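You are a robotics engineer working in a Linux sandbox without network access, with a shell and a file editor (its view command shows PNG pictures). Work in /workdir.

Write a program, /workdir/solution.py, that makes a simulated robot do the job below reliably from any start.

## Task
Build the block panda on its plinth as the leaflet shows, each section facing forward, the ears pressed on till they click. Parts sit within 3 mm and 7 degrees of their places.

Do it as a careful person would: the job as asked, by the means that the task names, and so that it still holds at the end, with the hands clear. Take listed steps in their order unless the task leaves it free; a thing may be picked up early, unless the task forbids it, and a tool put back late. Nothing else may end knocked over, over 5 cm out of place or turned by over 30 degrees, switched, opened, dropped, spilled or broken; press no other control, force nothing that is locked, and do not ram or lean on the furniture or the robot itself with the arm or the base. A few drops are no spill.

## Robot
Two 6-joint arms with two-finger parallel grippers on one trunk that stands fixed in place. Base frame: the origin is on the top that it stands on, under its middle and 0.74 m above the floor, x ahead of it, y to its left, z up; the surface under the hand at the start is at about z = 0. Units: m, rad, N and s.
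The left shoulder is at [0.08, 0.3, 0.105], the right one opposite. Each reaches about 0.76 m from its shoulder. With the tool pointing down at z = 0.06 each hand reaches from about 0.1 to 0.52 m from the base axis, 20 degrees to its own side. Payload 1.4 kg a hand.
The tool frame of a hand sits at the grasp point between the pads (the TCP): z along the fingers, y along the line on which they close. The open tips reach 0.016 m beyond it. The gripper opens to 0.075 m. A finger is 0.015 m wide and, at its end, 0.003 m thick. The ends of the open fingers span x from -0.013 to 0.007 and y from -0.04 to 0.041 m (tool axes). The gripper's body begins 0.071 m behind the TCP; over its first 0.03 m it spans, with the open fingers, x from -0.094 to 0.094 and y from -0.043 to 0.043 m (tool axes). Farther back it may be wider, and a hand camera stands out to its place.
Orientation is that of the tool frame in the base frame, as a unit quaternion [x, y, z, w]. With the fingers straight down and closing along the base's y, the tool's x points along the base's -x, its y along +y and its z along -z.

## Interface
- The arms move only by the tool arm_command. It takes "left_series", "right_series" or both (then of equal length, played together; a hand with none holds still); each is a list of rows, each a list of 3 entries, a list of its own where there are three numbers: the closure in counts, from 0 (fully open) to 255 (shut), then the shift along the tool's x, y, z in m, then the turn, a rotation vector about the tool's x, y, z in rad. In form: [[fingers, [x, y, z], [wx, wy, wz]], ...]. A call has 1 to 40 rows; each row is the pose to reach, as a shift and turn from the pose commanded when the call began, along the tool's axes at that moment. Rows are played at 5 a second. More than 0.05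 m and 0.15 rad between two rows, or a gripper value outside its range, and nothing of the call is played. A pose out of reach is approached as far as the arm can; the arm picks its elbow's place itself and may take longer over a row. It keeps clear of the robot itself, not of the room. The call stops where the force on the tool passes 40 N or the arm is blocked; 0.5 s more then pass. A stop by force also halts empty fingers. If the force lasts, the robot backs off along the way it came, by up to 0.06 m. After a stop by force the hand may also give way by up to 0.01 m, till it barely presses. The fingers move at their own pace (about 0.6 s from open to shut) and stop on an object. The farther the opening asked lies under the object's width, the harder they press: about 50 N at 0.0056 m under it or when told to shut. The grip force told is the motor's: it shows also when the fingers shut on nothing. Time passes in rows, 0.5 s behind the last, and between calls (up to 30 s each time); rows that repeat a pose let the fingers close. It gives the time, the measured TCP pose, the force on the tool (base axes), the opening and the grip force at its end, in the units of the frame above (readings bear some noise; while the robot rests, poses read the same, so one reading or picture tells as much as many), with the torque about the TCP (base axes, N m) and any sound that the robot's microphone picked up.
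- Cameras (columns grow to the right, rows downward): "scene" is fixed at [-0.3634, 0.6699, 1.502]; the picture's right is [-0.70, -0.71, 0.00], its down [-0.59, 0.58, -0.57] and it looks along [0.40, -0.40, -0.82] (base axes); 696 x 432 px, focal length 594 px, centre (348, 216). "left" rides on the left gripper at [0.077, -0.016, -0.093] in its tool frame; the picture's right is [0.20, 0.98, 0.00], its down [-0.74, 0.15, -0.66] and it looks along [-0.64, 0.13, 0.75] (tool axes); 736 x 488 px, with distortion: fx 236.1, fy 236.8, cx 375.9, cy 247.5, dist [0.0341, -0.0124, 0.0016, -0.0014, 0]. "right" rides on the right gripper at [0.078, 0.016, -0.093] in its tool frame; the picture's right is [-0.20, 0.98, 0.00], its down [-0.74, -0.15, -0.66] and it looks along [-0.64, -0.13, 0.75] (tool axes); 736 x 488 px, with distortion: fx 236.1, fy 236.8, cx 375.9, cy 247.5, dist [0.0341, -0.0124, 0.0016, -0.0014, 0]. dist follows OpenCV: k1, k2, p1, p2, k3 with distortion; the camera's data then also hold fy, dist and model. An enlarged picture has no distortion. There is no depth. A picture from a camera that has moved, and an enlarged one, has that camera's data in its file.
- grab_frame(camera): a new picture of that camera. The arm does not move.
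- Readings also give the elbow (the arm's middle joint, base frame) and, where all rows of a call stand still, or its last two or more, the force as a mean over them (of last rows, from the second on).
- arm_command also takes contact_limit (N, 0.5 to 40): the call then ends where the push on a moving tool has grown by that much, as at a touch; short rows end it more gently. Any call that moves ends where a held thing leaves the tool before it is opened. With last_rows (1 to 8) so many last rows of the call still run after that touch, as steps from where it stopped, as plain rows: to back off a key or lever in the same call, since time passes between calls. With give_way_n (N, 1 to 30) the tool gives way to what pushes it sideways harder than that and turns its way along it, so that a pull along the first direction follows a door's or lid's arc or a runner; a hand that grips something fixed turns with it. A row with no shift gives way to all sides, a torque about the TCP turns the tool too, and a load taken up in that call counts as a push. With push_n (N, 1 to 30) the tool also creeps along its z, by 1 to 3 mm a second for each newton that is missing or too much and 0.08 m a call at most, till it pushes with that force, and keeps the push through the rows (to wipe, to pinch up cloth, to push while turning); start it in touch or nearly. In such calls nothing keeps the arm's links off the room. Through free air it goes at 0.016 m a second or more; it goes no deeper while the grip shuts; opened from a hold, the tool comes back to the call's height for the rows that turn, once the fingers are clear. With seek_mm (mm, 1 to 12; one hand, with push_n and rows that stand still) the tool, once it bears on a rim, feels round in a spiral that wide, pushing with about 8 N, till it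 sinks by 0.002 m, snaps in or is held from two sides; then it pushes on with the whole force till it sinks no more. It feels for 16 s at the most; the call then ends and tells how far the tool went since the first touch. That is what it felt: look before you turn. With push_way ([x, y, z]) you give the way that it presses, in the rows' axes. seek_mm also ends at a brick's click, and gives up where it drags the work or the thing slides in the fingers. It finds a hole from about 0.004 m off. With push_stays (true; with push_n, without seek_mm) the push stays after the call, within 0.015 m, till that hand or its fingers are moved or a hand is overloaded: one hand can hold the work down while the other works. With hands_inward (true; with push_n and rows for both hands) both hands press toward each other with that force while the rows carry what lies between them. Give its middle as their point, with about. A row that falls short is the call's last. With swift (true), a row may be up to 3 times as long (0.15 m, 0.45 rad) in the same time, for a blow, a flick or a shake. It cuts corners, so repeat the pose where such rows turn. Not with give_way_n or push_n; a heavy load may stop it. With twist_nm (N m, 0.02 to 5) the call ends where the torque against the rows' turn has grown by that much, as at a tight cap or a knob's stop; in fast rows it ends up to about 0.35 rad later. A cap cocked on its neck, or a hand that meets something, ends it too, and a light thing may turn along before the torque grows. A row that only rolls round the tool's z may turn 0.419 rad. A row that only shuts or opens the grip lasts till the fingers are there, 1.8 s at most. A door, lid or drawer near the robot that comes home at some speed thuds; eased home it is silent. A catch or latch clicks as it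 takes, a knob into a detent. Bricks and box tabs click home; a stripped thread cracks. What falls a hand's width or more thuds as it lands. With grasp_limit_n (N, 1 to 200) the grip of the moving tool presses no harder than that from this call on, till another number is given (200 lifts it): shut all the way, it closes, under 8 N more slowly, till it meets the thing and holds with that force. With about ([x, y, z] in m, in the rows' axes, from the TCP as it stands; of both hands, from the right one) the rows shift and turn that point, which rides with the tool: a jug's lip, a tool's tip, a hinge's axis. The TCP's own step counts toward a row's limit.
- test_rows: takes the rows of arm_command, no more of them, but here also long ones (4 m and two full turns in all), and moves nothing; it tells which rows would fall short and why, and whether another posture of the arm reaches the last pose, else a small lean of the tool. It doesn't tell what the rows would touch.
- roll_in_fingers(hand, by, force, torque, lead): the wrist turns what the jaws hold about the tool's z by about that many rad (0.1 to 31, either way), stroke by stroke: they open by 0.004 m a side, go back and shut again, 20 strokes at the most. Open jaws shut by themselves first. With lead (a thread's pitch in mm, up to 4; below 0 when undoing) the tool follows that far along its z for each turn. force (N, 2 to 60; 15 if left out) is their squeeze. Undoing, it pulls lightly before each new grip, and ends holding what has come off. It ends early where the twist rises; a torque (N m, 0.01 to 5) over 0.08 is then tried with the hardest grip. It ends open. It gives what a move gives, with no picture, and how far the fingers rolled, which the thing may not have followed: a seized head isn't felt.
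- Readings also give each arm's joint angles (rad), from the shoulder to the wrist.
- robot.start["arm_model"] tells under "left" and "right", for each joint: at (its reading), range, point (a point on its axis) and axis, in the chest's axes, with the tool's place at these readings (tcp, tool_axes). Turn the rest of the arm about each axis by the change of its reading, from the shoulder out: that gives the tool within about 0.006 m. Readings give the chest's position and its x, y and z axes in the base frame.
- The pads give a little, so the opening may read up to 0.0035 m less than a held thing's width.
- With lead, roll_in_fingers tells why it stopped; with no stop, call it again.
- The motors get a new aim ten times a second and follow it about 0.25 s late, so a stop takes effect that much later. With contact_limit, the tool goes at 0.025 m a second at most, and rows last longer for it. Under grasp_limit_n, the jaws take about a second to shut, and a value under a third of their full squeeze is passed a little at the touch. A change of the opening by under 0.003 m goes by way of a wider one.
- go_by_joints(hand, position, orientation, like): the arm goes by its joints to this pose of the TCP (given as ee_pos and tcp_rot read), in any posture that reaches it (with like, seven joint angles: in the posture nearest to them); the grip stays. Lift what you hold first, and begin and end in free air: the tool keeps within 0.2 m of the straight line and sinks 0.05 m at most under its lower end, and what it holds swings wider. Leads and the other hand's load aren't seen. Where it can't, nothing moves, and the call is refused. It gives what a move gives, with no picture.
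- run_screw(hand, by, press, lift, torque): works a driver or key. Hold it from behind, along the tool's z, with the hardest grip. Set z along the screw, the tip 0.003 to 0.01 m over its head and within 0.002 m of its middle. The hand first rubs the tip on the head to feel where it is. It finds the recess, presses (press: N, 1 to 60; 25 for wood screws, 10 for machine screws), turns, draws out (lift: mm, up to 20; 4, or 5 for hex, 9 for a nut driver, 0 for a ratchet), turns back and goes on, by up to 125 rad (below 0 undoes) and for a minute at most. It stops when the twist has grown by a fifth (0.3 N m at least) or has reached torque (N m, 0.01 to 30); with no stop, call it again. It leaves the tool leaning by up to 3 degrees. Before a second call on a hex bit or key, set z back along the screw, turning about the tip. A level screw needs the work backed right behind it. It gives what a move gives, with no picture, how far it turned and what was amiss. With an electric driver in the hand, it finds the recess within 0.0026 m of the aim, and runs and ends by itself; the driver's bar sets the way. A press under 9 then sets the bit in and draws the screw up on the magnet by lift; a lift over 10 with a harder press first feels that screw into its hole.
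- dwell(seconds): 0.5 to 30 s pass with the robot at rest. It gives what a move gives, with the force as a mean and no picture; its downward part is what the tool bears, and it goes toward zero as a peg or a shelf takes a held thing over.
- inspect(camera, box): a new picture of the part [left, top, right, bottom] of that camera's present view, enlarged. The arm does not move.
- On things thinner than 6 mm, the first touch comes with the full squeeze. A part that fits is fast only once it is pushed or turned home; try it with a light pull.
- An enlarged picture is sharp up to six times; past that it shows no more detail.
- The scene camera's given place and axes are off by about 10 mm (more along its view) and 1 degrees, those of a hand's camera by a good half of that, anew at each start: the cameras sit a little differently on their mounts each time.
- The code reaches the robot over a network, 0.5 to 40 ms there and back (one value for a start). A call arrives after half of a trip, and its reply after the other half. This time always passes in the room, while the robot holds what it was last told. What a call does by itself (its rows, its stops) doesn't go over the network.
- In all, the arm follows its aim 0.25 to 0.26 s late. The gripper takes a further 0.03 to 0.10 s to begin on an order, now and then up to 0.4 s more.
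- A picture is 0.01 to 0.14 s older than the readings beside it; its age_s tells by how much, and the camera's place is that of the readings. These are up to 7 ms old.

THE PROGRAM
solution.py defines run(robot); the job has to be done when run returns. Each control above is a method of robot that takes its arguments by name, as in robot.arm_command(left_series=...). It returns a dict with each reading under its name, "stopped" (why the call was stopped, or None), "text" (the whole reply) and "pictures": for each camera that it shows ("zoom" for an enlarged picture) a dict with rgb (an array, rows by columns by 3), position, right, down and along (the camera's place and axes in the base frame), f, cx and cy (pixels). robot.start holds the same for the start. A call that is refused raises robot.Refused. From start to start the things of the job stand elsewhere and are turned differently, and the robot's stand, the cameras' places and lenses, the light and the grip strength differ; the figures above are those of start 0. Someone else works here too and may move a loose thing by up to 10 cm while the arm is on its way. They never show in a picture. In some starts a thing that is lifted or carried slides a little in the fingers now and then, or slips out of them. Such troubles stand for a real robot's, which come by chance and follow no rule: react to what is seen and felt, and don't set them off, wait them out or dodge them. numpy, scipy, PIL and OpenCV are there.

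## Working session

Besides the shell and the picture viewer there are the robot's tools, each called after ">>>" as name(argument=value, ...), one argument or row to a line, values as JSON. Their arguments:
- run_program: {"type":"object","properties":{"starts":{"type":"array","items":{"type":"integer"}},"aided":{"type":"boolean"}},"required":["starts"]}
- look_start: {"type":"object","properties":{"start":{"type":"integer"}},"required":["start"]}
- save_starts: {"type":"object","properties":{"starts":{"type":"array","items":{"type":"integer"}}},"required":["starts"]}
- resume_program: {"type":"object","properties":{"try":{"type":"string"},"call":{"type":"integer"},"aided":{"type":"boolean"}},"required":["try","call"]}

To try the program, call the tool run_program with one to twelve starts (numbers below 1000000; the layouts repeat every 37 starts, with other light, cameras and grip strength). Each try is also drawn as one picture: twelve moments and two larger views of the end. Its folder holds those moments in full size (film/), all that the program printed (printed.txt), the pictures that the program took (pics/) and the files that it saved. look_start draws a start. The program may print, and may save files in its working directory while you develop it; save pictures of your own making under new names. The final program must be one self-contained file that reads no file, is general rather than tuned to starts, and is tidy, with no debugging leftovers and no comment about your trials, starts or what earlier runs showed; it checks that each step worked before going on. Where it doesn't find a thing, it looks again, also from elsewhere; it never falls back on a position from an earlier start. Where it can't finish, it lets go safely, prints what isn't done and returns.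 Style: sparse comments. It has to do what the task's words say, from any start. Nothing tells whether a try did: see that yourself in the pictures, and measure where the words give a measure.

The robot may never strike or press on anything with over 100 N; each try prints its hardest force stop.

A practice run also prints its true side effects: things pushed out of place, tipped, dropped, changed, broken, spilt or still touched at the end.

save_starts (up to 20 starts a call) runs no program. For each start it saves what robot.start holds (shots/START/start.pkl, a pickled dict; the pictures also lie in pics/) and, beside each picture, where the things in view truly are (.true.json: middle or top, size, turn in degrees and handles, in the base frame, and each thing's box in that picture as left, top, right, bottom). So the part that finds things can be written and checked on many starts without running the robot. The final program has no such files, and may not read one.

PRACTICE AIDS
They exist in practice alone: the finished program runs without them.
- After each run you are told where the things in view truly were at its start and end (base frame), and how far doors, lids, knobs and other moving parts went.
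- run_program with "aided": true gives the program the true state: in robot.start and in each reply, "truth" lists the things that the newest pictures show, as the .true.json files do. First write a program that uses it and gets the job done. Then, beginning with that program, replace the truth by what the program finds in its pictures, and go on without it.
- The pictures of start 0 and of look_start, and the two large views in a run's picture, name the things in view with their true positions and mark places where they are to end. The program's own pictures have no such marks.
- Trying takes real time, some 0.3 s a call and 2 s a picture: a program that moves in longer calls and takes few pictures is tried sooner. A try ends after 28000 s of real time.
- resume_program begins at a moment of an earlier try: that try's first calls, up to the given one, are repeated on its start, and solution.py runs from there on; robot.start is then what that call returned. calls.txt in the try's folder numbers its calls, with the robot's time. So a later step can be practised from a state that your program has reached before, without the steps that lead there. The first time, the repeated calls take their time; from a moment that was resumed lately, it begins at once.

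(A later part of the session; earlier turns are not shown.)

```bash
cd /workdir; cat src/h_sight.py
```

```text
# ---------------------------------------------------------------- finding things

KIT = collections.Counter(s.kind for s in STEPS)
KINDS_OF = {WHITE: ('hip', 'belly', 'snout', 'eyes', 'head'), BLACK: ('arm', 'leg', 'foot', 'shoulder', 'ear'),
            RED: ('scarf',), BROWN: ('plinth',)}
LEANING = [turn(axis, angle * DEG) for axis in (0, 1) for angle in (-18, 18)]
PIXEL = .35 * MM
SURE = 900
CELLS = GRID[2::4, 2::4].reshape(-1, 3)
Guess = collections.namedtuple('Guess', 'score kind rigid match')


def around(point, radius):
    return point + radius * AROUND


def slid(view, gain, shape, pose, reach):
    """The score and pose of the part where it fits best, moved level by so much at most."""
    middle = apply(pose, shape.middle)
    pixels = reach * view.K[0, 0] / norm(middle - view.pose[:3, 3])
    score, uv = slide(view, gain, [(shape, pose)], int(pixels) + 1)
    return score, frame(view.on_level(view.project(middle) + uv, middle[2]) - middle) @ pose


def alike(a, b):
    """Whether two guesses mean the same."""
    D = inv(a.rigid.pose) @ b.rigid.pose
    ways = [D, D @ HALF_TURN] if a.kind in SYMMETRIC else [D]
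    return a.kind == b.kind and any(norm(rotvec(W)) < 25 * DEG for W in ways)


def guesses(view, point, reach, kinds, ways, level, others, belief):
    """What lies at that point and how, the likeliest first."""
    small = view.scaled(.25)
    gain, trials = gains(small, others), []
    for kind, way in [(kind, way) for kind in kinds for way in ways(SHAPES[kind])]:
        shape = SHAPES[kind]
        rest = shift(z=level) @ lying(shape, way)
        spot = view.on_level(view.project(point), apply(rest, shape.middle)[2]) * [1, 1, 0]
        yaws = np.arange(0, 180 if kind in SYMMETRIC else 360, 12) * DEG
        ring = [slid(small, gain, shape, frame(spot) @ turn(2, yaw) @ rest, reach) for yaw in yaws]
        trials += [(score, kind, pose) for k, (score, pose) in enumerate(ring)
                   if score > 0 and score >= max(ring[(k + n) % len(ring)][0] for n in (-2, -1, 1, 2))]
    trials.sort(key=lambda t: -t[0])
    out = []
    for score, kind, pose in trials[:10]:
        if score > .8 * trials[0][0]:
            rigid = Rigid(pose, [(SHAPES[kind], HERE)], belief)
            align(view, [rigid], others, COARSE + MIDDLE)
            m = match(view.scaled(.5), rigid.placed(), others)
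            out.append(Guess(m.gain - m.misfit, kind, rigid, m))
    return sorted(out, key=lambda g: -g.score)


def outline_fit(frames, poses, inside, outside, evidence):
    """The pose at which the evidence is high at the points inside and low at those outside."""
    points, signs = np.r_[inside, outside], np.r_[np.ones(len(inside)) / len(inside), -np.ones(len(outside)) / len(outside)]
    score = 0
    for view in frames:
        field = cv2.copyMakeBorder(evidence(classify(view.rgb)) * view.valid, 1, 1, 1, 1, cv2.BORDER_CONSTANT)
        u, v = np.moveaxis(np.clip(view.project(apply(poses, points)) + 1.5, 0, np.add(view.size, 1)).astype(int), -1, 0)
        score = score + field[v, u] @ signs
    return poses[np.argmax(score)]


def viewpoints(arm, targets, rng):
    """Postures in which the camera looks down on one of the targets, with the hand well above the table."""
    n = 6000
    targets = rng.choice(targets, n)
    rays = rng.uniform([-.7, -.62, 1], [.7, -.45, 1], (n, 3))
    spots = apply(arm.mount, rays * (rng.uniform(.2, .36, n) / norm(rays))[:, None])
    M = np.tile(HERE, (n, 1, 1))
    angles = rng.uniform([-np.pi, -.75, -.5], [np.pi, .45, .5], (n, 3))
    M[:, :3, :3] = Rotation.from_euler('ZYX', angles).as_matrix() @ DOWN[:3, :3]
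    M[:, :3, 3] = targets - (M[:, :3, :3] @ spots[..., None])[..., 0]
    Q = joints_for(arm.hand, M)
    return Q[(arm.slack(Q) > 10 * DEG) & (M[:, 2, 3] > HEADROOM + 5 * MM) & (M[:, 0, 3] > -.03)][:300]


class Sight:
    """Looks around with the hand cameras and keeps the room up to date."""

    def __init__(self, room, arms, planner):
        self.room, self.arms, self.planner = room, arms, planner
        self.sightings, self.frames, self.puzzles, self.learning = [], [], [], True
        self.wanted, self.breadth = np.ones(len(CELLS)), .56

    def in_zone(self, points):
        """Whether the points lie over the part of the table that is searched."""
        x, y = np.moveaxis(points[..., :2] - ([.345, .05] if self.room.mat is None else self.room.mat[:2, 3]), -1, 0)
        return (points[..., 0] > -.075) & (x < MAT_TO_WALL - .025) & (abs(y) < self.breadth)

    def travel(self, arm, goal, load=None, alone=True):
        """Takes the arm there; as a rule the other arm first goes to its rest."""
        if alone and goal is not PARKED and abs(arm.other.q - PARKED).max() > .2:
            self.travel(arm.other, PARKED)
        for _ in range(3):
            points = self.planner.route(arm, goal, max(arm.gap, arm.opening()), load)
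            if points is None:
                raise Trouble(f'the {arm.hand} arm finds no free way')
            if arm.play(arm.eased(points)) not in (None, OUT_OF_REACH):
                break
            if apart(arm.tool(), arm.tool(goal)) < 18 * MM:
                return
        raise Trouble(f'the {arm.hand} arm was stopped on its way')

    def quality(self, arm, Q, points):
        """How well each of the points shows from each of these postures; and the directions to the camera."""
        cameras = np.array([arm.tool(q) @ arm.mount for q in Q], np.float32)
        back = cameras[:, None, :3, 3] - np.float32(points)
        X = -back @ cameras[:, :3, :3]
        distance = norm(X)
        x, y = (X[..., k] / np.maximum(X[..., 2], 1e-3) for k in (0, 1))
        inside = (abs(x) < 1.1) & (y > -.92) & (y < -.26)
        back /= distance[..., None]
        return inside * np.clip((.45 - distance) / .15, 0, 1) * np.clip((back[..., 2] - .5) / .15, 0, 1), back

    def visit(self, targets, worth, arms=None, points=()):
        """Goes to the viewpoint of most worth that is free and has these points in open view; tells which arm went."""
        options = []
        for arm in arms or self.arms:
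            Q = viewpoints(arm, targets, self.planner.rng)
            if len(Q):
                way = norm(Q - arm.q)
                value = worth(arm, Q) * (way > .5) / (1 + .05 * way + .25 * (abs(arm.other.q - PARKED).max() > .2))
                options += [(v, arm, q) for v, q in zip(value, Q) if v > 0]
        S = self.room.obstacles()

        def free(arm, q):
            eye = (arm.tool(q) @ arm.mount)[:3, 3]
            lines = [balls(p + np.outer(np.linspace(.2, 1, 20), eye - p), 0) for p in points]
            return (self.in_zone(arm.tool(q)[:3, 3]) and arm.clear(q, WIDEST, np.r_[S, arm.other.outline(PARKED)]) > .025
                    and all(clearance(B, S) > .004 for B in lines))

        ranked = (option[1:] for option in sorted(options, key=lambda o: -o[0]) if free(*option[1:]))
        for arm, q in itertools.islice(ranked, 3):
            with contextlib.suppress(Trouble):
                arm.open_to(WIDEST)
                self.travel(arm, q)
                return arm
        return None

    def look_at(self, points, facing=None, arms=None, open_view=True):
        """Brings a camera to where it sees all these points, if need be from before or behind along that axis."""
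        def worth(arm, Q):
            quality, back = self.quality(arm, Q, points)
            square = 1 if facing is None else np.minimum(abs(back[:, 0] @ facing), .65) ** 2
            return quality.min(1) * square * self.planner.rng.uniform(.8, 1, len(Q))
        return self.visit(points[:1], worth, arms, points[:open_view])

    def picture(self, arm, points=None):
        """A picture with all but the open table masked."""
        view = arm.hide_hand(arm.shoot(points))
        S = STAND[1:] + arm.other.outline() + arm.outline()[:2]
        if self.room.leaflet is not None:
            S += leaflet_solids(self.room.leaflet)
        view.valid *= ~view.cover(widened(S, 2 * MM)) & self.in_zone(view.on_level(view.pixels(), 0))
        return view

    def neighbours(self, view, without=()):
        """The known bodies that may show in the view."""
        def shows(t):
            distance = norm(t.middle() - view.pose[:3, 3])
            reach = 1.5 * (t.shape.radius + PEG_HEIGHT) * view.K[0, 0] / distance
            return (abs(view.project(t.middle()) - np.divide(view.size, 2)) < np.divide(view.size, 2) + reach).all()
        return [t.body() for t in self.room.things if t not in without and shows(t)]

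    def level_of(self, thing):
        """How high an upright thing's base should be, and the doubt about that in mm."""
        if self.room.mat is None or thing is self.room.plinth:
            return MAT_SIZE[2] - thing.shape.lo[2], 3 if self.room.mat is None else .7
        levels = [self.room.level(p) for p in apply(thing.pose, corners(thing.shape.lo - .008, thing.shape.hi + .008))]
        return np.mean(levels) - thing.shape.lo[2], .7 if np.ptp(levels) == 0 else 6

    def learn(self, arm, thing, rigid, camera):
        thing.pose = rigid.pose
        if self.learning:
            self.sightings.append(sighting(arm, thing, rigid, camera))

    def settle(self, view=None, arm=None):
        if self.learning:
            self.sightings = [s for s in self.sightings if s.thing in self.room.things]
            calibrate(self.arms, self.sightings, self.level_of)
        if view:
            view.pose = arm.camera()

    def blobs(self, view):
        """Patches of the parts' colours that nothing known explains: point, radius, colour, and whether they show whole."""
        p = classify(smooth(view.rgb, .7))
        ground = view.on_level(view.pixels(), .015)
        size = norm(ground - view.pose[:3, 3]) / view.K[0, 0]
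        d = Drawing(view, self.neighbours(view), False)
        drawn = ~np.isin(d.colour[d.group], (OTHER,) if self.learning else (OTHER, BROWN))[d.face]
        free = (view.valid > .9) & (cv2.distanceTransform(np.uint8(~drawn), cv2.DIST_L2, 3) * size > 4 * MM) & (size < 2.2 * MM)
        inside = cv2.distanceTransform(np.uint8(np.pad(view.valid > .9, 1)), cv2.DIST_L2, 3)[1:-1, 1:-1] * size
        out = []
        for colour in KINDS_OF:
            evidence = p[..., colour] + p[..., GREY] / 2 * (colour <= BLACK)
            depth = cv2.distanceTransform(np.uint8((smooth(evidence, 1.5) > .5) & free), cv2.DIST_L2, 3) * size
            count, label = cv2.connectedComponents(np.uint8(depth > 3.5 * MM))
            for k in (label == n for n in range(1, count)):
                if depth[k].max() > 7 * MM:
                    points = ground[k]
                    centre = points[np.argmin(norm(points - points.mean(0)) - depth[k])]
                    out.append((centre, norm(points - centre).max() + 4 * MM, colour, (inside[k] > 8 * MM).mean() > .9, k.sum()))
        return [b[:4] for b in sorted(out, key=lambda b: -b[4])]

    def identify(self, arm, point, radius, kinds, without=(), belief=spread([15, 15, 5], [2, 2, 15])):
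        """Enlarges the spot and tells what lies there, with its lead over the next best guess."""
        radius = min(radius, max(SHAPES[k].radius for k in kinds)) + .03
        view = self.picture(arm, around(point, radius)).facing(point, radius, PIXEL * max(1, radius / .1))
        others, level = self.neighbours(view, without), self.room.level(point)
        found = guesses(view, point, radius / 2, kinds, lambda shape: [HERE], level, others, belief)
        further = [(lambda shape: rests(shape)[1:], 1 if 'foot' in kinds else .36), (lambda shape: LEANING, .27)]
        for ways, enough in further * ('plinth' not in kinds):
            if not found or found[0].match.edges < enough:
                found += guesses(view, point, radius / 2, kinds, ways, level, others, spread([15, 15, 6], [10, 10, 15]))
                found.sort(key=lambda g: -g.score)
        if not found or found[0].match.colour < .8:
            return None, 0
        align(view, [found[0].rigid], others, FINE)
        return found[0], min([found[0].score - g.score for g in found if not alike(g, found[0])], default=np.inf)

    def find_plinth(self, arm, view):
        """Finds the plinth with little trust in the arm's own geometry."""
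        patch = next((b for b in self.blobs(view) if b[2] == BROWN and b[1] > .07), None)
        best, lead = self.identify(arm, patch[0], 1, ['plinth'], belief=spread(30, [6, 6, 15])) if patch else (None, 0)
        if not best or best.match.seen < .5 or lead < 500 or best.rigid.pose[2, 2] < .9:
            return False
        self.learn(arm, self.room.plinth, best.rigid, arm.camera())
        calibrate(self.arms, self.sightings, self.level_of)
        return True

    def get_bearings(self):
        """Finds the cameras' mounts, the plinth, the arms' zero offsets, the mat and the leaflet."""
        room = self.room
        room.plinth = Thing('plinth', shift(.35, .05, .025))
        room.plinth.step = 0
        for arm in self.arms:
            tips, found = [], 0
            for n in range(12):
                spot = room.plinth.middle() + self.planner.rng.uniform(-.03, .03, 3) * [1, 6, 0] * (n > 3 and not found)
                if found >= 3 or not self.look_at(np.r_[[spot], spot + AROUND * [.06, .06, 0]], arms=[arm]):
                    continue
                if len(tips) < 3:
                    tips.append(arm.shoot(apply(arm.tool(), corners((-.03, -.055, -.03), (.02, .055, .03)))))
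                    if len(tips) == 3:
                        arm.find_mount(tips)
                view = self.overview(arm)
                arm.gains = arm.gains * colour_cast(view)
                found += self.find_plinth(arm, view)
            if not found:
                raise Trouble('the plinth is not to be seen')
        room.things.append(room.plinth)
        self.find_furniture()

    def overview(self, arm):
        view = self.picture(arm)
        if self.learning:
            self.frames.append((arm, arm.reading, view))
        return view

    def find_furniture(self):
        """Fits the mat and the leaflet to the pictures taken so far."""
        for arm, reading, view in self.frames:
            view.pose = arm.camera(reading)
        views = [view.scaled(.5) for *_, view in self.frames]
        edge = skin([*-MAT_SIZE[:2] / 2, 0], [*MAT_SIZE[:2] / 2, .02], .02)
        out = np.sign(edge) * np.isclose(abs(edge), MAT_SIZE / 2) * [1, 1, 0]
        edge, out = edge[out.any(1)] * [1, 1, 0] + [0, 0, MAT_SIZE[2]], out[out.any(1)]
        mat = self.room.plinth.middle() * [1, 1, 0]
        for reach, band in ((.12, .03), (.02, .008)):
            poses = np.array([frame(mat + [x, y, 0]) for x in spaced(-reach, reach, reach / 8) for y in spaced(-reach, reach, reach / 8)])
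            self.room.mat = outline_fit(views, poses, np.concatenate([edge - out * band * k for k in (.2, .6, 1)]),
                                        np.concatenate([edge + out * band * k for k in (.2, .6, 1)]),
                                        lambda p: p[..., MAT] - p[..., WOOD] - p[..., BROWN])
            mat = self.room.mat[:3, 3]
        w = LEAFLET_WIDTH / 2
        face = [[0, s * y, z] for s in (1, -1) for y in spaced(w - .055, w + .055, .01) for z in (.02, .05, .08)]
        face = apply(turn(1, LEAFLET_LEAN), face + [[0, y, z] for y in spaced(.01 - w, w - .01, .02) for z in (.008, .02)])
        floor = [[x, y, 0] for y in spaced(-w, w, .02) for x in (-.008, -.02)]
        poses = np.array([frame(mat + [x, y, 0]) for x in spaced(.165, .24, .005) for y in spaced(-.15, .15, .005)])
        self.room.leaflet = outline_fit(views, poses, face[abs(face[:, 1]) < w], np.r_[face[abs(face[:, 1]) > w], floor],
                                        lambda p: .5 - p[..., MAT] - p[..., WOOD])

    def note_floor(self, arm, view):
        """Marks where the ground shows bare, and what need not be looked at again."""
        p = classify(smooth(view.rgb, .7))
        drawn = Drawing(view, self.neighbours(view), False).face > 0
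        bare = (p[..., MAT] + p[..., WOOD] > .5) * view.valid
        points = GRID.reshape(-1, 3) + [0, 0, MAT_SIZE[2] / 2]
        near = norm(points - view.pose[:3, 3]) < .4
        u, v = np.clip(view.project(points) + 1.5, 0, np.add(view.size, 1)).astype(int).T
        self.room.floor += (np.pad(bare, 1)[v, u] * near).reshape(self.room.floor.shape)
        seen = np.pad(bare + drawn * .3, 1)[v, u].reshape(self.room.floor.shape)[2::4, 2::4].ravel() * near.reshape(self.room.floor.shape)[2::4, 2::4].ravel()
        self.wanted *= (1 - .9 * seen.clip(0, 1)) * (1 - .4 * self.quality(arm, [arm.q], CELLS)[0][0])

    def recheck(self, arm, view):
        """Fits the loose things that should show in a whole picture, and forgets those that are gone."""
        for thing in list(self.room.things if self.learning else self.room.loose()):
            u, v = view.project(thing.middle()).astype(int)
            distance = norm(thing.middle() - view.pose[:3, 3])
            if not (0 <= u < view.size[0] and 0 <= v < view.size[1] and view.valid[v, u] and distance < .36):
                continue
            steep = view.pose[2, 3] - thing.middle()[2] > .45 * distance
            near = view.facing(thing.middle(), thing.shape.radius + .02, max(2 * PIXEL, thing.shape.radius / 100))
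            others = self.neighbours(near, [thing])
            if match(near.scaled(.5), [thing.body()], others).seen < .85:
                continue
            rigid = Rigid(thing.pose, [(thing.shape, HERE)], spread([5, 5, 3], [2, 2, 4]))
            align(near, [rigid], others, [(.5, 2, False, True, 1), (.5, 1.5, True, False, 2), (1, 1.5, True, False, 2), (1, 1, True, False, 2)])
            m = match(near.scaled(.5), rigid.placed(), others)
            if m.colour > .8 and m.edges > .2 and steep:
                if self.learning or apart(rigid.pose, thing.pose) > 6 * MM:
                    self.learn(arm, thing, rigid, view.pose)
            elif m.colour < (.8 if steep else .4) and m.edges < .2 and thing.step is None:
                self.forget(thing)

    def forget(self, thing):
        self.room.things.remove(thing)
        self.suspect(thing.middle())

    def suspect(self, point):
        """Has the search begin around there."""
        self.room.floor[norm(GRID - point * [1, 1, 0]) < .05] = 0
        self.wanted += 10 * np.exp(-(norm(CELLS - point * [1, 1, 0]) / .12) ** 2)
        self.puzzles = [p for p in self.puzzles if norm((p - point)[:2]) > .15]

    def missing(self):
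        return KIT - collections.Counter(t.kind for t in self.room.things + self.room.held)

    def admit(self, arm, guess, lead):
        """Enters a part into the room, in the stead of any that was thought to lie there."""
        thing = Thing(guess.kind, guess.rigid.pose)
        thing.lead = lead
        self.room.things = [t for t in self.room.things if t.step is not None or not thing.overlaps(t)] + [thing]
        self.learn(arm, thing, guess.rigid, arm.camera())
        return thing

    def scan(self, arm):
        """Takes in what the camera shows from where it is."""
        view = self.overview(arm)
        self.recheck(arm, view)
        self.settle(view, arm)
        self.note_floor(arm, view)
        tried = []
        for _ in range(12):
            patch = next((b for b in self.blobs(view) if b[2] != BROWN and all(norm(b[0] - p) > .02 for p in tried)), None)
            if patch is None:
                break
            point, radius, colour, whole = patch
            tried.append(point)
            failures = sum(norm(p - point) < .04 for p in self.puzzles)
            kinds = [k for k in KINDS_OF[colour] if KIT[k] > sum(t.kind == k for t in self.room.built().values())]
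            if not kinds or failures > 2 and not set(kinds) & set(self.missing()):
                continue
            best, lead = self.identify(arm, point, radius, kinds) if whole else (None, 0)
            if best and best.match.seen > .8 and best.match.edges > .25:
                self.admit(arm, best, lead)
                self.settle(view, arm)
            else:
                hopeless = whole and (not best or best.match.edges < .1)
                self.wanted += (norm(CELLS - point * [1, 1, 0]) < .03) * (.5 if hopeless else 3) / (1 + failures) ** 3
                self.puzzles.append(point)

    def second_look(self, thing):
        """Looks at a doubtful part from its front or back."""
        thing.looks += 1
        arm = self.look_at(np.r_[[thing.middle()], around(thing.middle(), thing.shape.radius * .7)], thing.pose[:3, 1])
        if arm:
            colour = next(c for c in KINDS_OF if thing.kind in KINDS_OF[c])
            best, lead = self.identify(arm, thing.middle(), thing.shape.radius, KINDS_OF[colour], [thing])
            if not best or best.match.edges < .12:
                self.forget(thing)
            elif best.match.seen > .8 and best.match.edges > .25:
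                same = alike(best, Guess(0, thing.kind, thing, None))
                if same or lead > thing.lead / 2:
                    self.room.things.remove(thing)
                    self.admit(arm, best, lead + thing.lead * same).looks = thing.looks
            self.scan(arm)

    def search(self, enough, views=40):
        """Looks around till that holds and no part is in doubt; tells whether it holds."""
        for n in range(views):
            count = collections.Counter(t.kind for t in self.room.things)
            doubtful = [t for t in self.room.loose() if t.looks < 3 and (t.lead < SURE or count[t.kind] > KIT[t.kind])]
            if doubtful and (enough() or sum(count.values()) >= len(STEPS)):
                self.second_look(min(doubtful, key=lambda t: (t.looks, t.lead)))
            elif enough():
                return True
            else:
                if n % 20 == 19:
                    self.breadth = min(self.breadth + .1, .76)
                    self.wanted += self.likelihood()
                self.explore(self.wanted)
        return enough()

    def find_fallen(self, kind, point):
        """Looks whether a part that fell from there lies on what is built, and has the search begin below."""
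        self.suspect(point)
        tops = [apply(t.pose, UP * (t.shape.hi[2] + .012)) for n, t in self.room.built().items() if n]
        for top in sorted(tops, key=lambda top: norm(top - point)):
            if kind in self.missing() and norm((top - point)[:2]) < .08 and self.room.level(top + UP) < top[2]:
                arm = self.look_at(np.r_[[top], around(top, .03)])
                best, lead = self.identify(arm, top, 1, [kind]) if arm else (None, 0)
                if best and best.match.seen > .8 and best.match.edges > .25:
                    self.admit(arm, best, lead)

    def likelihood(self):
        """How likely a part is in each cell of the table."""
        away = abs(CELLS - self.room.mat[:3, 3] + [.045, 0, 0])
        behind = (abs(apply(inv(self.room.leaflet), CELLS)[:, :2] - [.2, 0]) < [.2, LEAFLET_WIDTH / 2]).all(1)
        return np.exp(-(away[:, 0] / .36) ** 4 - (away[:, 1] / self.breadth) ** 6) * ~behind + 1e-4

    def explore(self, wanted, arms=None):
        """Takes the view that shows the most of what is wanted."""
        wanted = wanted * self.in_zone(CELLS)
        targets = self.planner.rng.choice(CELLS, 500, p=wanted / wanted.sum())
        arm = self.visit(targets, lambda arm, Q: self.quality(arm, Q, targets)[0].mean(1), arms)
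        if arm:
            self.scan(arm)

    def survey(self):
        self.get_bearings()
        self.wanted = self.likelihood()
        for arm in np.repeat(self.arms[::-1], 3):
            self.explore(self.wanted * (1.1 + SIDE[arm.hand] * np.tanh(CELLS[:, 1] / .1)), [arm])
        self.search(lambda: not self.missing())
        self.find_furniture()
        self.settle()
        self.learning, self.frames = False, []

    def fit_stack(self, view, n, belief, others, starts):
        """Fits the plinth with all that is built on it, given a belief about the place of step n."""
        built, pivot = self.room.built().values(), self.room.place(n)
        stack = Rigid(pivot, [(t.shape, inv(pivot) @ t.pose) for t in built], belief)
        m = refit(view, stack, others + self.neighbours(view, built), starts, .18)
        way = offset(pivot, stack.pose)
        if m.edges < .07 or way @ belief @ way > 64:
            raise Lost('the plinth is not where it was')
        self.room.move_stack(stack.pose @ inv(STEPS[n].place))
        return m

    def find_stack(self):
        """Looks at the plinth from some way off, and searches for it if it has been moved."""
        plinth = self.room.plinth
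        for n in range(6):
            spot = plinth.middle() + self.planner.rng.uniform(-.08, .08, 3) * [1, 1, 0] * (n > 1)
            arm = self.look_at(np.r_[[spot], spot + AROUND * [.06, .06, 0]], open_view=False)
            if not arm:
                continue
            view = self.picture(arm)
            small, old = view.scaled(.5), plinth.pose
            gain = gains(small)
            moved_to = max((slid(small, gain, plinth.shape, old @ turn(2, a), .12) for a in np.arange(-40, 41, 4) * DEG),
                           key=lambda s: s[0])[1]
            for pose in (old, moved_to):
                self.room.move_stack(pose)
                try:
                    if self.fit_stack(view, 0, spread([8, 8, 3], [1, 1, 4]), [], level_starts(8 * MM)).edges > .18:
                        return self.scan(arm)
                except Lost:
                    pass
            self.room.move_stack(old)
        raise Trouble('the plinth is not to be seen')

    def side_view(self, before):
        """A picture of all that is built, at right angles to those before; its pose is given in the plinth's frame."""
        plinth = self.room.plinth
        middle = apply(plinth.pose, [0, .02, .075])

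        def worth(arm, Q):
            eyes = apply(inv(plinth.pose), np.array([(arm.tool(q) @ arm.mount)[:3, 3] for q in Q]) - middle + plinth.pose[:3, 3])
            side = [abs(eyes @ unit(np.cross(UP, view.pose[:3, 2]))) for view in before] or [norm(eyes[:, :2])]
            return np.minimum(np.min(side, 0) / norm(eyes), .8) ** 2 * np.minimum(norm(eyes), .32)

        arm = self.visit([middle], worth, points=[middle + .13 * UP])
        if not arm:
            raise Trouble('no camera gets a view of the panda')
        outline = np.concatenate([apply(t.pose, t.shape.corners) for t in self.room.built().values()])
        view = arm.hide_hand(arm.shoot((outline[:, None] + .015 * AROUND).reshape(-1, 3))).facing(middle, .15, .5 * MM)
        self.fit_stack(view, SHOULDER, spread(6, 1), [], level_starts(6 * MM))
        view.pose = inv(plinth.pose) @ view.pose
        return view

    def audit(self):
        """Measures the whole panda from two sides; tells for each step how far it is off, and by what angle."""
        built, views = self.room.built(), []
        for _ in range(2):
            views.append(self.side_view(views))
        rigids = [Rigid(step.place, [(SHAPES[step.kind], HERE)], spread([.7, .7, .15], [.1, .1, 1])) for step in STEPS]
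        align_jointly(views, rigids, [step.base for step in STEPS])
        plinth, errors = self.room.plinth.pose, []
        for n, r in enumerate(rigids):
            built[n].pose = plinth @ r.pose
            others = [other.placed()[0] for other in rigids if other is not r]
            shown = [m.edges for m in (match(view, r.placed(), others) for view in views) if m.seen > .3]
            d = offset(r.expected, r.pose)
            errors.append((np.inf if max(shown, default=1) < .05 else norm(d[:3]), norm(d[3:])))
        return errors
```

```bash
cd /workdir; cat src/a_base.py src/b_parts.py src/c_arm.py; cat dev/x3.py dev/t14.py
```

```text
"""Builds the block panda on its plinth, guided by the two hand cameras."""
import collections
import contextlib
import functools
import itertools

import cv2
import numpy as np
from scipy.sparse.csgraph import dijkstra
from scipy.spatial import ConvexHull
from scipy.spatial.distance import cdist
from scipy.spatial.transform import Rotation

MM = 1e-3
DEG = np.pi / 180
UP = np.array([0., 0, 1])


# ---------------------------------------------------------------- geometry

def rot(v):
    return cv2.Rodrigues(np.asarray(v, float))[0]


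def rotvec(R):
    return Rotation.from_matrix(R[:3, :3]).as_rotvec()


def frame(p=(0, 0, 0), R=np.eye(3)):
    M = np.eye(4)
    M[:3, :3], M[:3, 3] = R, p
    return M


def shift(x=0., y=0., z=0.):
    return frame((x, y, z))


def turn(axis, angle):
    c, s = np.cos(angle), np.sin(angle)
    i, j = (axis + 1) % 3, (axis + 2) % 3
    M = np.eye(4)
    M[i, i], M[i, j], M[j, i], M[j, j] = c, -s, s, c
    return M


def inv(M):
    return frame(-M[:3, :3].T @ M[:3, 3], M[:3, :3].T)


def apply(M, P):
    """Points moved by one pose, or by each of an array of poses."""
    if M.ndim > 2:
        return P @ M[..., :3, :3].swapaxes(-1, -2) + M[..., None, :3, 3]
    return np.asarray(P) @ M[:3, :3].T + M[:3, 3]


def nudge(M, d):
    """M shifted by d[:3] and turned about its own origin by d[3:], in the outer axes."""
    U, _, V = np.linalg.svd(rot(d[3:]) @ M[:3, :3])
    return frame(M[:3, 3] + d[:3], U @ V)


def offset(A, B):
    """The nudge that takes A to B."""
    return np.r_[B[:3, 3] - A[:3, 3], rotvec(B[:3, :3] @ A[:3, :3].T)]


def lever(arm):
    """The matrix that turns a nudge about one point into the same nudge about a point that far away."""
    return np.block([[np.eye(3), np.cross(arm, np.eye(3))], [np.zeros((3, 3)), np.eye(3)]])


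def norm(v, axis=-1):
    return np.linalg.norm(v, axis=axis)


def unit(v):
    return np.asarray(v, float) / norm(v)


def about(point, v):
    """The turn by a rotation vector about a point."""
    return frame(point) @ frame(R=rot(v)) @ frame(-point)


def swing(a, b):
    """The rotation vector that takes the unit vector a to b."""
    axis = np.cross(a, b)
    return axis * np.arctan2(norm(axis), np.dot(a, b)) / max(norm(axis), 1e-9)


def nearest_axis(M, way):
    """That one of the six axis directions of M which lies closest to the way."""
    return max([*M[:3, :3].T, *-M[:3, :3].T], key=lambda axis: axis @ way)


def heading(M):
    return np.arctan2(M[1, 0] - M[0, 1], M[0, 0] + M[1, 1])


def corners(lo, hi):
    return np.array(list(itertools.product(*zip(lo, hi))), float)


def spaced(a, b, step):
    return np.linspace(a, b, int(np.ceil(np.max(abs(np.subtract(b, a))) / step - 1e-6)) + 1)


def skin(lo, hi, step):
    """Points all over the outside of a box."""
    P = np.array(list(itertools.product(*[spaced(a, b, step) for a, b in zip(lo, hi)])))
    return P[(np.isclose(P, lo) | np.isclose(P, hi)).any(1)]
# ---------------------------------------------------------------- the kit
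# A part's frame: origin under the middle of its main block, -y to its front, z up.

CELL = np.array([8, 8, 6]) * MM
PEG_HEIGHT = 9 * MM
PEG_BOX = np.array([[-3, -3, 0], [3, 3, 9]]) * MM
PLINTH_SIZE, FELT = np.array([189.4, 149.3, 16]) * MM, 4.2 * MM
WHITE, BLACK, RED, YELLOW, GREY, BROWN, MAT, WOOD, OTHER = range(9)
PAINT = {'w': WHITE, 'k': BLACK, 'r': RED, 'y': YELLOW}
UNDERSIDE = 1  # the kind of face whose hollows are not modelled
RIB = 1 * MM  # how far the ribs stand out, and half their width
SEAM = np.array([.25, -.1]) * MM  # how far a brick's underside and top are from those of its cell


class Shape:
    """Quads for drawing, and boxes for keeping clear."""

    def __init__(self):
        self.faces, self.boxes, self.pegs = [], [], []

    def add(self, quad, colour, kind, anchor, fine=None):
        self.faces.append((quad, colour, kind, anchor, fine))

    def add_knob(self, x, y, z, rings, colour, fine=None):
        a = np.arange(13) * np.pi / 6
        loops = [np.c_[x + r * np.cos(a), y + r * np.sin(a), np.full(13, z + h)] for r, h in rings]
        at = (x, y, z + CELL[2] / 2)
        for level, (lo, hi) in enumerate(zip(loops, loops[1:])):
            for i in range(12):
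                self.add([lo[i], lo[i + 1], hi[i + 1], hi[i]], colour, 18 + level * 4 + i // 3, at, fine)
        top = loops[-1]
        for i in range(5):
            self.add([top[i], top[i + 1], top[10 - i], top[11 - i]], colour, 26, at, fine)

    def add_peg(self, x, y, z):
        self.pegs.append([x * MM, y * MM, z])
        self.add_knob(x * MM, y * MM, z, [(3.5 * MM, 0), (3.5 * MM, 6.4 * MM), (2 * MM, PEG_HEIGHT)], GREY)

    def finish(self):
        self.detail = []
        for fine in (False, True):
            quads, colour, kind, anchor, _ = map(np.array, zip(*[f for f in self.faces if f[4] in (None, fine)]))
            normal = np.cross(quads[:, 2] - quads[:, 0], quads[:, 3] - quads[:, 1])
            groups, group = np.unique(colour * 32 + kind, return_inverse=True)
            self.detail.append(dict(quads=quads, normal=normal / norm(normal)[:, None], anchor=anchor,
                                    group=group, colour=groups // 32, kind=groups % 32))
        self.boxes, self.pegs = np.array(self.boxes), np.array(self.pegs).reshape(-1, 3)
        self.lo, self.hi = self.boxes[:, 0].min(0), self.boxes[:, 1].max(0)
        self.hull = np.array([*self.boxes, *[p + PEG_BOX for p in self.pegs]])
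        self.corners = np.concatenate([corners(*box) for box in self.hull])
        self.middle = (self.lo + self.hi) / 2
        self.radius = norm(self.hi - self.lo) / 2
        return self


def upright_quad(a, b, z0, z1):
    return [[*a, z0], [*b, z0], [*b, z1], [*a, z1]]


def brick_shape(blocks, pegs=(), studs_from=None):
    """Blocks are (paint, x0, x1, y0, y1, z0, z1) in cells; a later one paints over an earlier one."""
    shape, cells = Shape(), {}
    for paint, *span in blocks:
        lo, hi = np.array(span[::2], float), np.array(span[1::2], float)
        new = list(itertools.product(*[np.arange(a + .5, b) for a, b in zip(lo, hi)]))
        if any(c not in cells for c in new):
            shape.boxes.append([lo * CELL, hi * CELL])
        cells.update(dict.fromkeys(new, PAINT[paint]))
    height = max(c[2] for c in cells) + .5
    for (i, j, k), colour in cells.items():
        x, y, z = np.array([i, j, k]) * CELL
        z0, z1 = z + np.array([-.5, .5]) * CELL[2] + SEAM * [(i, j, k - 1) not in cells, 1]
        ring = np.array([[-4, -4], [4, -4], [4, 4], [-4, 4]]) * MM + [x, y]
        if (i, j, k + 1) not in cells:
            shape.add(np.c_[ring, [z1] * 4], colour, 0, (x, y, z))
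            if k + .5 < height or studs_from:
                shape.add_knob(x, y, z1, [(2.4 * MM, 0), (2.4 * MM, 1.5 * MM)], colour, True)
        if (i, j, k - 1) not in cells:
            shape.add(np.c_[ring[::-1], [z0] * 4], colour, UNDERSIDE, (x, y, z))
        for side, (di, dj) in enumerate([(0, -1), (1, 0), (0, 1), (-1, 0)]):
            def bare(n):
                return cells.get((i, j, n)) == colour and (i + di, j + dj, n) not in cells
            if not bare(k) or bare(k - 1):
                continue
            run = next(n for n in itertools.count(1) if not bare(k + n))
            top = z1 + (run - 1) * CELL[2]
            a, out, along = ring[side], np.array([di, dj]), np.array([-dj, di])
            shape.add(upright_quad(a, a + along * CELL[0], z0, top), colour, 2 + side, (x, y, z), False)
            line = [(0, 0)]
            for c in (2 * MM, 6 * MM):
                line += [(c - RIB, 0), (c - RIB, RIB), (c + RIB, RIB), (c + RIB, 0)]
            line = [a + along * u + out * v for u, v in line + [(CELL[0], 0)]]
            for n, (p, q) in enumerate(zip(line, line[1:])):
                at = (x + di * CELL[0], y + dj * CELL[1], z)
                shape.add(upright_quad(p, q, z0, top), colour, 2 + side + 4 * (n % 4), at, True)
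            for tooth in (line[1:5], line[5:9]):
                shape.add(np.c_[tooth, [top] * 4], colour, 0, at, True)
                shape.add(np.c_[tooth[::-1], [z0] * 4], colour, UNDERSIDE, at, True)
    for x, y in pegs:
        shape.add_peg(x, y, height * CELL[2])
    return shape.finish()


def plinth_shape(pegs):
    shape = Shape()
    w, d, h = PLINTH_SIZE / [2, 2, 1]
    ring = np.array([[-w, -d], [w, -d], [w, d], [-w, d]])
    shape.boxes.append([[-w, -d, -h], [w, d, 0]])
    shape.add(np.c_[ring, [0] * 4], BROWN, 0, (9, 9, 0))
    for side in range(4):
        a, b = ring[side - 1], ring[side]
        shape.add(upright_quad(a, b, FELT - h, 0), BROWN, 2 + side, (9, 9, 0))
        shape.add(upright_quad(a * .99, b * .99, -h, FELT - h), BLACK, 2 + side, (99, 99, 0))
    for x, y in pegs:
        shape.add_peg(x, y, 0)
    return shape.finish()


def slab(paint, w, d, z0, z1):
    """A layer of w by d cells without its four corner cells."""
    return [(paint, -w / 2, w / 2, 1 - d / 2, d / 2 - 1, z0, z1), (paint, 1 - w / 2, w / 2 - 1, -d / 2, d / 2, z0, z1)]


def mirrored(*blocks):
    return [b for c, x0, x1, *rest in blocks for b in ((c, x0, x1, *rest), (c, -x1, -x0, *rest))]


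PEG_PAIR = [(-20, 0), (20, 0)]
SHAPES = {
    'plinth': plinth_shape([(-20, 36), (20, 36), (-55, 40), (55, 40), (-55, 16), (55, 16),
                            (-27.2, -7), (-19.2, -23), (19.2, -7), (27.2, -23)]),
    'hip': brick_shape(slab('w', 10, 5, 0, 4), PEG_PAIR),
    'belly': brick_shape(slab('w', 10, 5, 0, 5) + [('w', -3, 3, -3.5, -2.5, 0, 4), ('y', -1, 1, -3.5, -2.5, 2, 4)],
                         PEG_PAIR),
    'arm': brick_shape([('k', -1.5, 1.5, -1, 3, 0, 9), ('k', -1.5, 1.5, -3, -1, 0, 3)]
                       + mirrored(('w', .5, 1.5, -3, -2, 0, 1))),
    'leg': brick_shape([('k', -2, 2, -3.5, 3.5, 0, 3)], [(-4, -16), (4, -16)]),
    'foot': brick_shape([('k', -2, 2, -1.5, 1.5, 0, 4), ('w', -1, 1, -1.5, -.5, 1, 3)], studs_from=True),
    'shoulder': brick_shape(slab('k', 16, 5, 0, 2) + slab('k', 14, 5, 2, 3) + slab('k', 12, 5, 3, 4), PEG_PAIR),
    'scarf': brick_shape(slab('r', 10, 5, 0, 3) + [('r', 1, 3, -3.5, -2.5, 0, 3)], PEG_PAIR),
    'snout': brick_shape(slab('w', 10, 6, 0, 1) + slab('w', 12, 6, 1, 4) + [
        ('w', -2, 2, -4, -3, 0, 4), ('k', -1, 1, -4, -3, 3, 4), ('r', -1, 1, -4, -3, 1, 2)], [(-28, -4), (28, -4)]),
    'eyes': brick_shape(slab('w', 12, 6, 0, 4) + mirrored(
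        ('k', 1, 3, -3, -2, 1, 4), ('k', 2, 4, -3, -2, 0, 3), ('w', 2, 3, -3, -2, 2, 3)), [(-20, -12), (20, -12)]),
    'head': brick_shape(slab('w', 12, 6, 0, 3) + [('y', -1, 1, -3, -2, 2, 3)],
                        [(-36, 4), (-28, 4), (28, 4), (36, 4)]),
    'ear': brick_shape([('k', -2, 2, -1.5, 1.5, 0, 3), ('k', -1, 1, -1.5, 1.5, 3, 4)], studs_from=True),
}

Step = collections.namedtuple('Step', 'kind place base aside')


def step(kind, x, y, z, base, aside=(0, 0)):
    return Step(kind, shift(x * MM, y * MM, z * MM), base, np.array([*aside, 0]) * MM)


# The leaflet: the place on the plinth's top, the step that it rests on, and the side from which it comes.
STEPS = [step('plinth', 0, 0, 0, None), step('hip', 0, 36, 0, 0), step('belly', 0, 36, 24, 1),
         step('arm', -55, 28, 0, 0, (-10, 0)), step('arm', 55, 28, 0, 0, (10, 0)),
         step('leg', -23.2, -23, 0, 0, (0, -10)), step('leg', 23.2, -23, 0, 0, (0, -10)),
         step('foot', -23.2, -39, 18, 5), step('foot', 23.2, -39, 18, 6),
         step('shoulder', 0, 36, 54, 2), step('scarf', 0, 36, 78, 9), step('snout', 0, 32, 96, 10),
         step('eyes', 0, 32, 120, 11), step('head', 0, 32, 144, 12),
         step('ear', -32, 36, 162, 13), step('ear', 32, 36, 162, 13)]
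SHOULDER, HEAD = 9, 13
HALF_TURN = turn(2, np.pi)
SYMMETRIC = ('hip', 'shoulder', 'ear')
# ---------------------------------------------------------------- the arms

HANDS = ('left', 'right')
SIDE = {'left': 1, 'right': -1}
DOWN = np.diag([-1., 1, -1, 1])
JOINT_LOW = np.array([-2.583, -1.536, .035, -1.536, .035, -2.059])
JOINT_HIGH = np.array([3.019, 2.059, 3.054, 1.536, 3.107, 2.059])
UPPER_ARM, FOREARM, WRIST, TOOL, CRANK = .264, (.245, .06), .0735, .1668, .044


def links(hand, q):
    """The frames of the six links, then that of the tool."""
    s = SIDE[hand]
    steps = [shift(.06, .3 * s) @ turn(2, -s * q[0]), shift(.02, 0, .105) @ turn(1, q[1]),
             shift(z=UPPER_ARM) @ turn(1, q[2] - np.pi / 2), shift(FOREARM[0], 0, FOREARM[1]) @ turn(1, q[3] - np.pi / 2),
             shift(z=-WRIST) @ turn(0, s * (q[4] - np.pi / 2)), turn(2, s * q[5]), shift(-CRANK, 0, -TOOL) @ DOWN]
    return list(itertools.accumulate(steps, np.matmul))


def joints_for(hand, M):
    """Joint angles for one tool pose or an array of them; NaN where it is too far."""
    s = SIDE[hand]
    x, z = M[..., :3, 0], M[..., :3, 2]
    w = M[..., :3, 3] - CRANK * x - TOOL * z - [.06, .3 * s, 0]
    pan = np.arctan2(w[..., 1], w[..., 0])
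    c, n = np.cos(pan), np.sin(pan)
    (zr, zs), (xr, xs) = [(v[..., 0] * c + v[..., 1] * n, v[..., 1] * c - v[..., 0] * n) for v in (z, x)]
    pitch, yaw = np.arctan2(-zr, -z[..., 2]), np.arcsin(np.clip(zs, -1, 1))
    u = np.hypot(w[..., 0], w[..., 1]) + WRIST * np.sin(pitch) - .02
    v = w[..., 2] + WRIST * np.cos(pitch) - .105
    d = np.hypot(u, v)
    cos = (UPPER_ARM ** 2 + d * d - norm(FOREARM) ** 2) / (2 * UPPER_ARM * d)
    lean = np.arctan2(u, v) - np.arccos(np.where(d < UPPER_ARM + norm(FOREARM), np.clip(cos, -1, 1), np.nan))
    dip = np.arctan2(FOREARM[1], FOREARM[0]) - np.arctan2(v - UPPER_ARM * np.cos(lean), u - UPPER_ARM * np.sin(lean))
    ahead, up = xr * np.cos(pitch) - x[..., 2] * np.sin(pitch), xr * np.sin(pitch) + x[..., 2] * np.cos(pitch)
    roll = np.arctan2(-xs * np.cos(yaw) - up * np.sin(yaw), -ahead)
    return np.stack([-s * pan, lean, dip - lean + np.pi / 2, pitch - dip + np.pi / 2, np.pi / 2 + s * yaw, s * roll], -1)


# A finger in cross sections: z, x from, x to, thickness.
FINGER = np.array([[16, -5.5, 5, 1.7], [14, -8, 6, 2.2], [-12, -32, 6, 6.5], [-32, -51, 6, 15],
                   [-45, -68, 6, 20.5], [-56, -94, 6, 25], [-72, -94, 6, 25]]) * MM
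WIDEST = 75 * MM


def finger_shape(side):
    shape = Shape()
    rings = np.array([[[b, 0, z], [b, side * t, z], [a, side * t, z], [a, 0, z]][::side] for z, a, b, t in FINGER])
    shape.add(rings[0], BLACK, 0, rings[0, 0])
    for level, (hi, lo) in enumerate(zip(rings, rings[1:])):
        for i in range(4):
            shape.add([lo[i - 1], lo[i], hi[i], hi[i - 1]], BLACK, 2 + i, hi[0])
    shape.boxes.append([rings.min((0, 1)), rings.max((0, 1))])
    return shape.finish()


FINGERS = {side: finger_shape(side) for side in (1, -1)}


def fingers(gap):
    return [(FINGERS[side], shift(y=side * gap / 2)) for side in FINGERS]
_run=run
exec(open('/workdir/dev/x2.py').read().split("def ru"+"n(")[0])
class Dump(list):
    def append(s,x):
        with open('log.pks','ab') as f: pickle.dump(x,f)
        list.append(s,(x[0],))
LOG=Dump()
def pack(v): return (cv2.imencode('.jpg',np.clip(v.rgb,0,255).astype(np.uint8),[1,98,cv2.IMWRITE_JPEG_SAMPLING_FACTOR,cv2.IMWRITE_JPEG_SAMPLING_FACTOR_444])[1],v.K,v.pose.copy(),cv2.imencode('.png',np.uint8(v.valid>.5))[1])
class Counted:
    def __init__(s,r): s.r=r;s.n=0;s.start=r.start;s.Refused=r.Refused
    def __getattr__(s,k):
        def f(**a): s.n+=1;return getattr(s.r,k)(**a)
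        return f
def on_play(r,dt,arm,path,**o):
    R=arm.reply;say('  play',arm.hand[0],len(path),{k:np.round(v,1).tolist() for k,v in o.items()} or '','err',fmt(offset(arm.tool(path[-1]),arm.tool())).round(1),'F',np.round(R[arm.hand+'_ft_force']),'gap %.1f'%(arm.gap/MM),'STOP '+r[:70] if r else '',{k:v for k,v in R.items() if k not in KEYS and 'so far' not in k and 'allow' not in k and 'mean f' not in k and 'stopped' not in k} or '')
wrap(Arm,'play',on_play)
wrap(Job,'see_stack',lambda r,dt,job,arm,thing,n,first=False: say(' see %.1fs'%dt,thing.kind,fmt(offset(HERE,inv(r[1])@r[0])).round(1),'own',fmt(offset(job.room.place(n),r[1]))[[0,1,2,5]].round(1)))
_refit=refit
def refit(view,rigid,others,starts,*a):
    p=rigid.pose;t=time.time();r=_refit(view,rigid,others,starts,*a)
    LOG.append(('refit',pack(view),[(kind_of(s),M) for s,M in rigid.placed()+others],len(rigid.bodies),p,rigid.pose,rigid.belief));say('  refit %d %.1fs'%(len(LOG)-1,time.time()-t),kind_of(rigid.bodies[0][0]),np.round(r[:3],2),fmt(offset(p,rigid.pose)).round(1))
    return r
wrap(Planner,'next_move',lambda p,dt,*a: say('PLAN %.1fs'%dt,p and (p.thing.kind,p.arm.hand,p.final,CARES.index(p.care),round(p.hold['width']/MM),'tilt',round(tilt_of(p.thing.pose@p.hold['pose'])/DEG),round(tilt_of(p.goal@p.hold['pose'])/DEG))))
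wrap(Job,'take',lambda r,dt,job,p: say(' grip',fmt(offset(inv(p.hold['pose']),job.load.grip))))
wrap(Sight,'admit',lambda r,dt,s,arm,g,lead: say('ADMIT',g.kind,r.middle().round(3),round(min(lead,1e6)),'' if r.upright() else 'TIPPED'))
NT=[]
Trouble.__init__=lambda s,m: (Exception.__init__(s,m),say('TROUBLE',m),NT.append(m))[0]
def save(job):
    r=job.room;st=dict(call=ROBOT.n,things=[(t.kind,t.pose,t.step,t.lead,t.looks) for t in r.things],room=(r.mat,r.leaflet,r.floor),arms=[(a.offsets,a.mount,a.gains,a.counts,a.K,a.size) for a in job.arms],wanted=job.sight.wanted)
    pickle.dump(st,open('state%d.pkl'%ROBOT.n,'wb'));say('STATE call',ROBOT.n,'built',len(r.built()),'t',round(job.arms[0].reply['time']),round(job.arms[1].reply['time']))
def restore(S):
    st=pickle.load(open(RESUME,'rb'));r=S.room
    for k,p,s,l,n in st['things']:
        t=Thing(k,p);t.step,t.lead,t.looks=s,l,n;r.things.append(t)
        if k=='plinth': r.plinth=t
    r.mat,r.leaflet,r.floor=st['room'];S.wanted=st['wanted'];S.learning=False;ROBOT.n=st['call']
    for a,x in zip(S.arms,st['arms']): a.offsets,a.mount,a.gains,a.counts,a.K,a.size=x;a.take_in(a.reply)
_adv=Job.advance
def advance(job,n):
    save(job)
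    if n>LAST or len(NT)>30: raise KeyError('last')
    return _adv(job,n)
Job.advance=advance
if RESUME: Sight.survey=restore
else: wrap(Sight,'survey',lambda r,dt,S: (compare(S.room),print('survey views',sum(l[0]=='frame' for l in LOG),'real %.0f'%dt)))
def run(robot):
    global KEYS,ROBOT
    open('detail.txt','w');open('log.pks','w');t0=time.time();KEYS=set(robot.start)|{'stopped'};ROBOT=Counted(robot)
    if RESUME:
        d=pickle.load(open('/workdir/shots/0/start.pkl','rb'));ROBOT.start=dict(robot.start,pictures=d['pictures'])
    try: _run(ROBOT)
    except Exception: traceback.print_exc(limit=-4,file=sys.stdout)
    print('real %.0f'%(time.time()-t0),'calls',ROBOT.n)
    T='truth' in robot.start and robot.grab_frame(camera='scene').get('truth')
    if T: pickle.dump(T,open('end.pkl','wb'));print(judge(T))
def judge(T):
    T=[true_pose(t) for t in T if t['name'] in NAMES];P=next(M for k,M in T if k=='plinth');got={0:P};out=[]
    for n,s in enumerate(STEPS[1:],1):
        C=[M@W for k,M in T if k==s.kind for W in [HERE]+[HALF_TURN]*(k in SYMMETRIC)]
        if not C or s.base not in got: out.append(s.kind+' ?');continue
        M=got[n]=min(C,key=lambda M:apart(P@s.place,M));a=offset(P@s.place,M);b=offset(got[s.base]@inv(STEPS[s.base].place)@s.place,M)
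        out.append('%s %.1f/%.0f (%.1f/%.0f)'%(s.kind[:3],norm(a[:3])/MM,abs(a[5])/DEG,norm(b[:3])/MM,abs(b[5])/DEG))
    return ' '.join(out)
wrap(Arm,'may_reach',lambda r,dt,arm,q: dt>.05 and say('  reach',arm.hand[0],r))
_rec=Job.recover
def recover(job,t):
    if not isinstance(t,Trouble): NT.append(t);traceback.print_exception(t,limit=-3,file=sys.stdout)
    if len(NT)>30: raise KeyError('last')
    return _rec(job,t)
Job.recover=recover

_aj=align_jointly
def align_jointly(views,rigids,b):
    LOG.append(('joint',[pack(v) for v in views],[(kind_of(r.bodies[0][0]),r.pose) for r in rigids]));_aj(views,rigids,b)
    say('JOINT',len(LOG)-1,[(v.pose[:3,3].round(2)) for v in views])
def on_audit(r,dt,S):
    P=S.room.plinth.pose;say('AUDIT %.0fs'%dt,' | '.join('%s %.1f,%.1f,%.1f,%.1f'%(t.kind[:2],*fmt(offset(STEPS[n].place,inv(P)@t.pose))[[0,1,2,5]]) for n,t in sorted(S.room.built().items())))
    print('audit',' '.join('%.1f'%(x[0]/MM) for x in r))
wrap(Sight,'audit',on_audit)
_fin=Job.finish
def finish(job): save(job);return _fin(job)
Job.finish=finish
exec(open('/workdir/dev/t12.py').read().split("if __name__")[0])
rng=np.random.default_rng(int(sys.argv[1]));kinds=sys.argv[3:] or ['arm','leg','foot','ear']
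for trial in range(int(sys.argv[2])):
    st=rng.integers(20);room=room_of(st);arms=[Chain(h) for h in HANDS];P=Planner(room,arms);pl=room.things[0]
    for a,b in zip(arms,arms[::-1]): a.other=b;a.offsets=rng.normal(size=6)*2*DEG
    kind=rng.choice(kinds);n=rng.choice([i for i,s in enumerate(STEPS) if s.kind==kind]);w=rng.integers(1,len(rests(SHAPES[kind])))
    for i in range(1,n):
        if room.loose(STEPS[i].kind): t=room.loose(STEPS[i].kind)[0];t.step=i;t.pose=room.place(i)
    if not room.loose(kind): continue
    t=room.loose(kind)[0];p=t.middle();t.pose=shift(*p[:2],room.level(p))@turn(2,rng.uniform(0,7))@lying(t.shape,rests(t.shape)[w]);goal=room.place(n);res='';t0=time.time()
    for _ in range(6):
        m=P.next_move([t],[goal]+[goal@HALF_TURN]*(kind in SYMMETRIC))
        if not m: res+=' FAIL';break
        res+=' '+'*'*CARES.index(m.care)+('' if m.thing is t else '('+m.thing.kind+')')+m.arm.hand[0]+'[%d>%d]'%(tilt_of(m.thing.pose@m.hold['pose'])/DEG,tilt_of(m.goal@m.hold['pose'])/DEG)
        res+='H%.0f'%m.cost*bool(m.sequel);m.thing.pose=settled(m.thing.shape,(m.sequel or m).goal);res+='%d'%round(m.thing.pose[2,2])
        if m.final: break
    print(st,kind,'up',rests(t.shape)[w][2,:3].round(1),p[:2].round(2),res,round(time.time()-t0,1),flush=True)
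```

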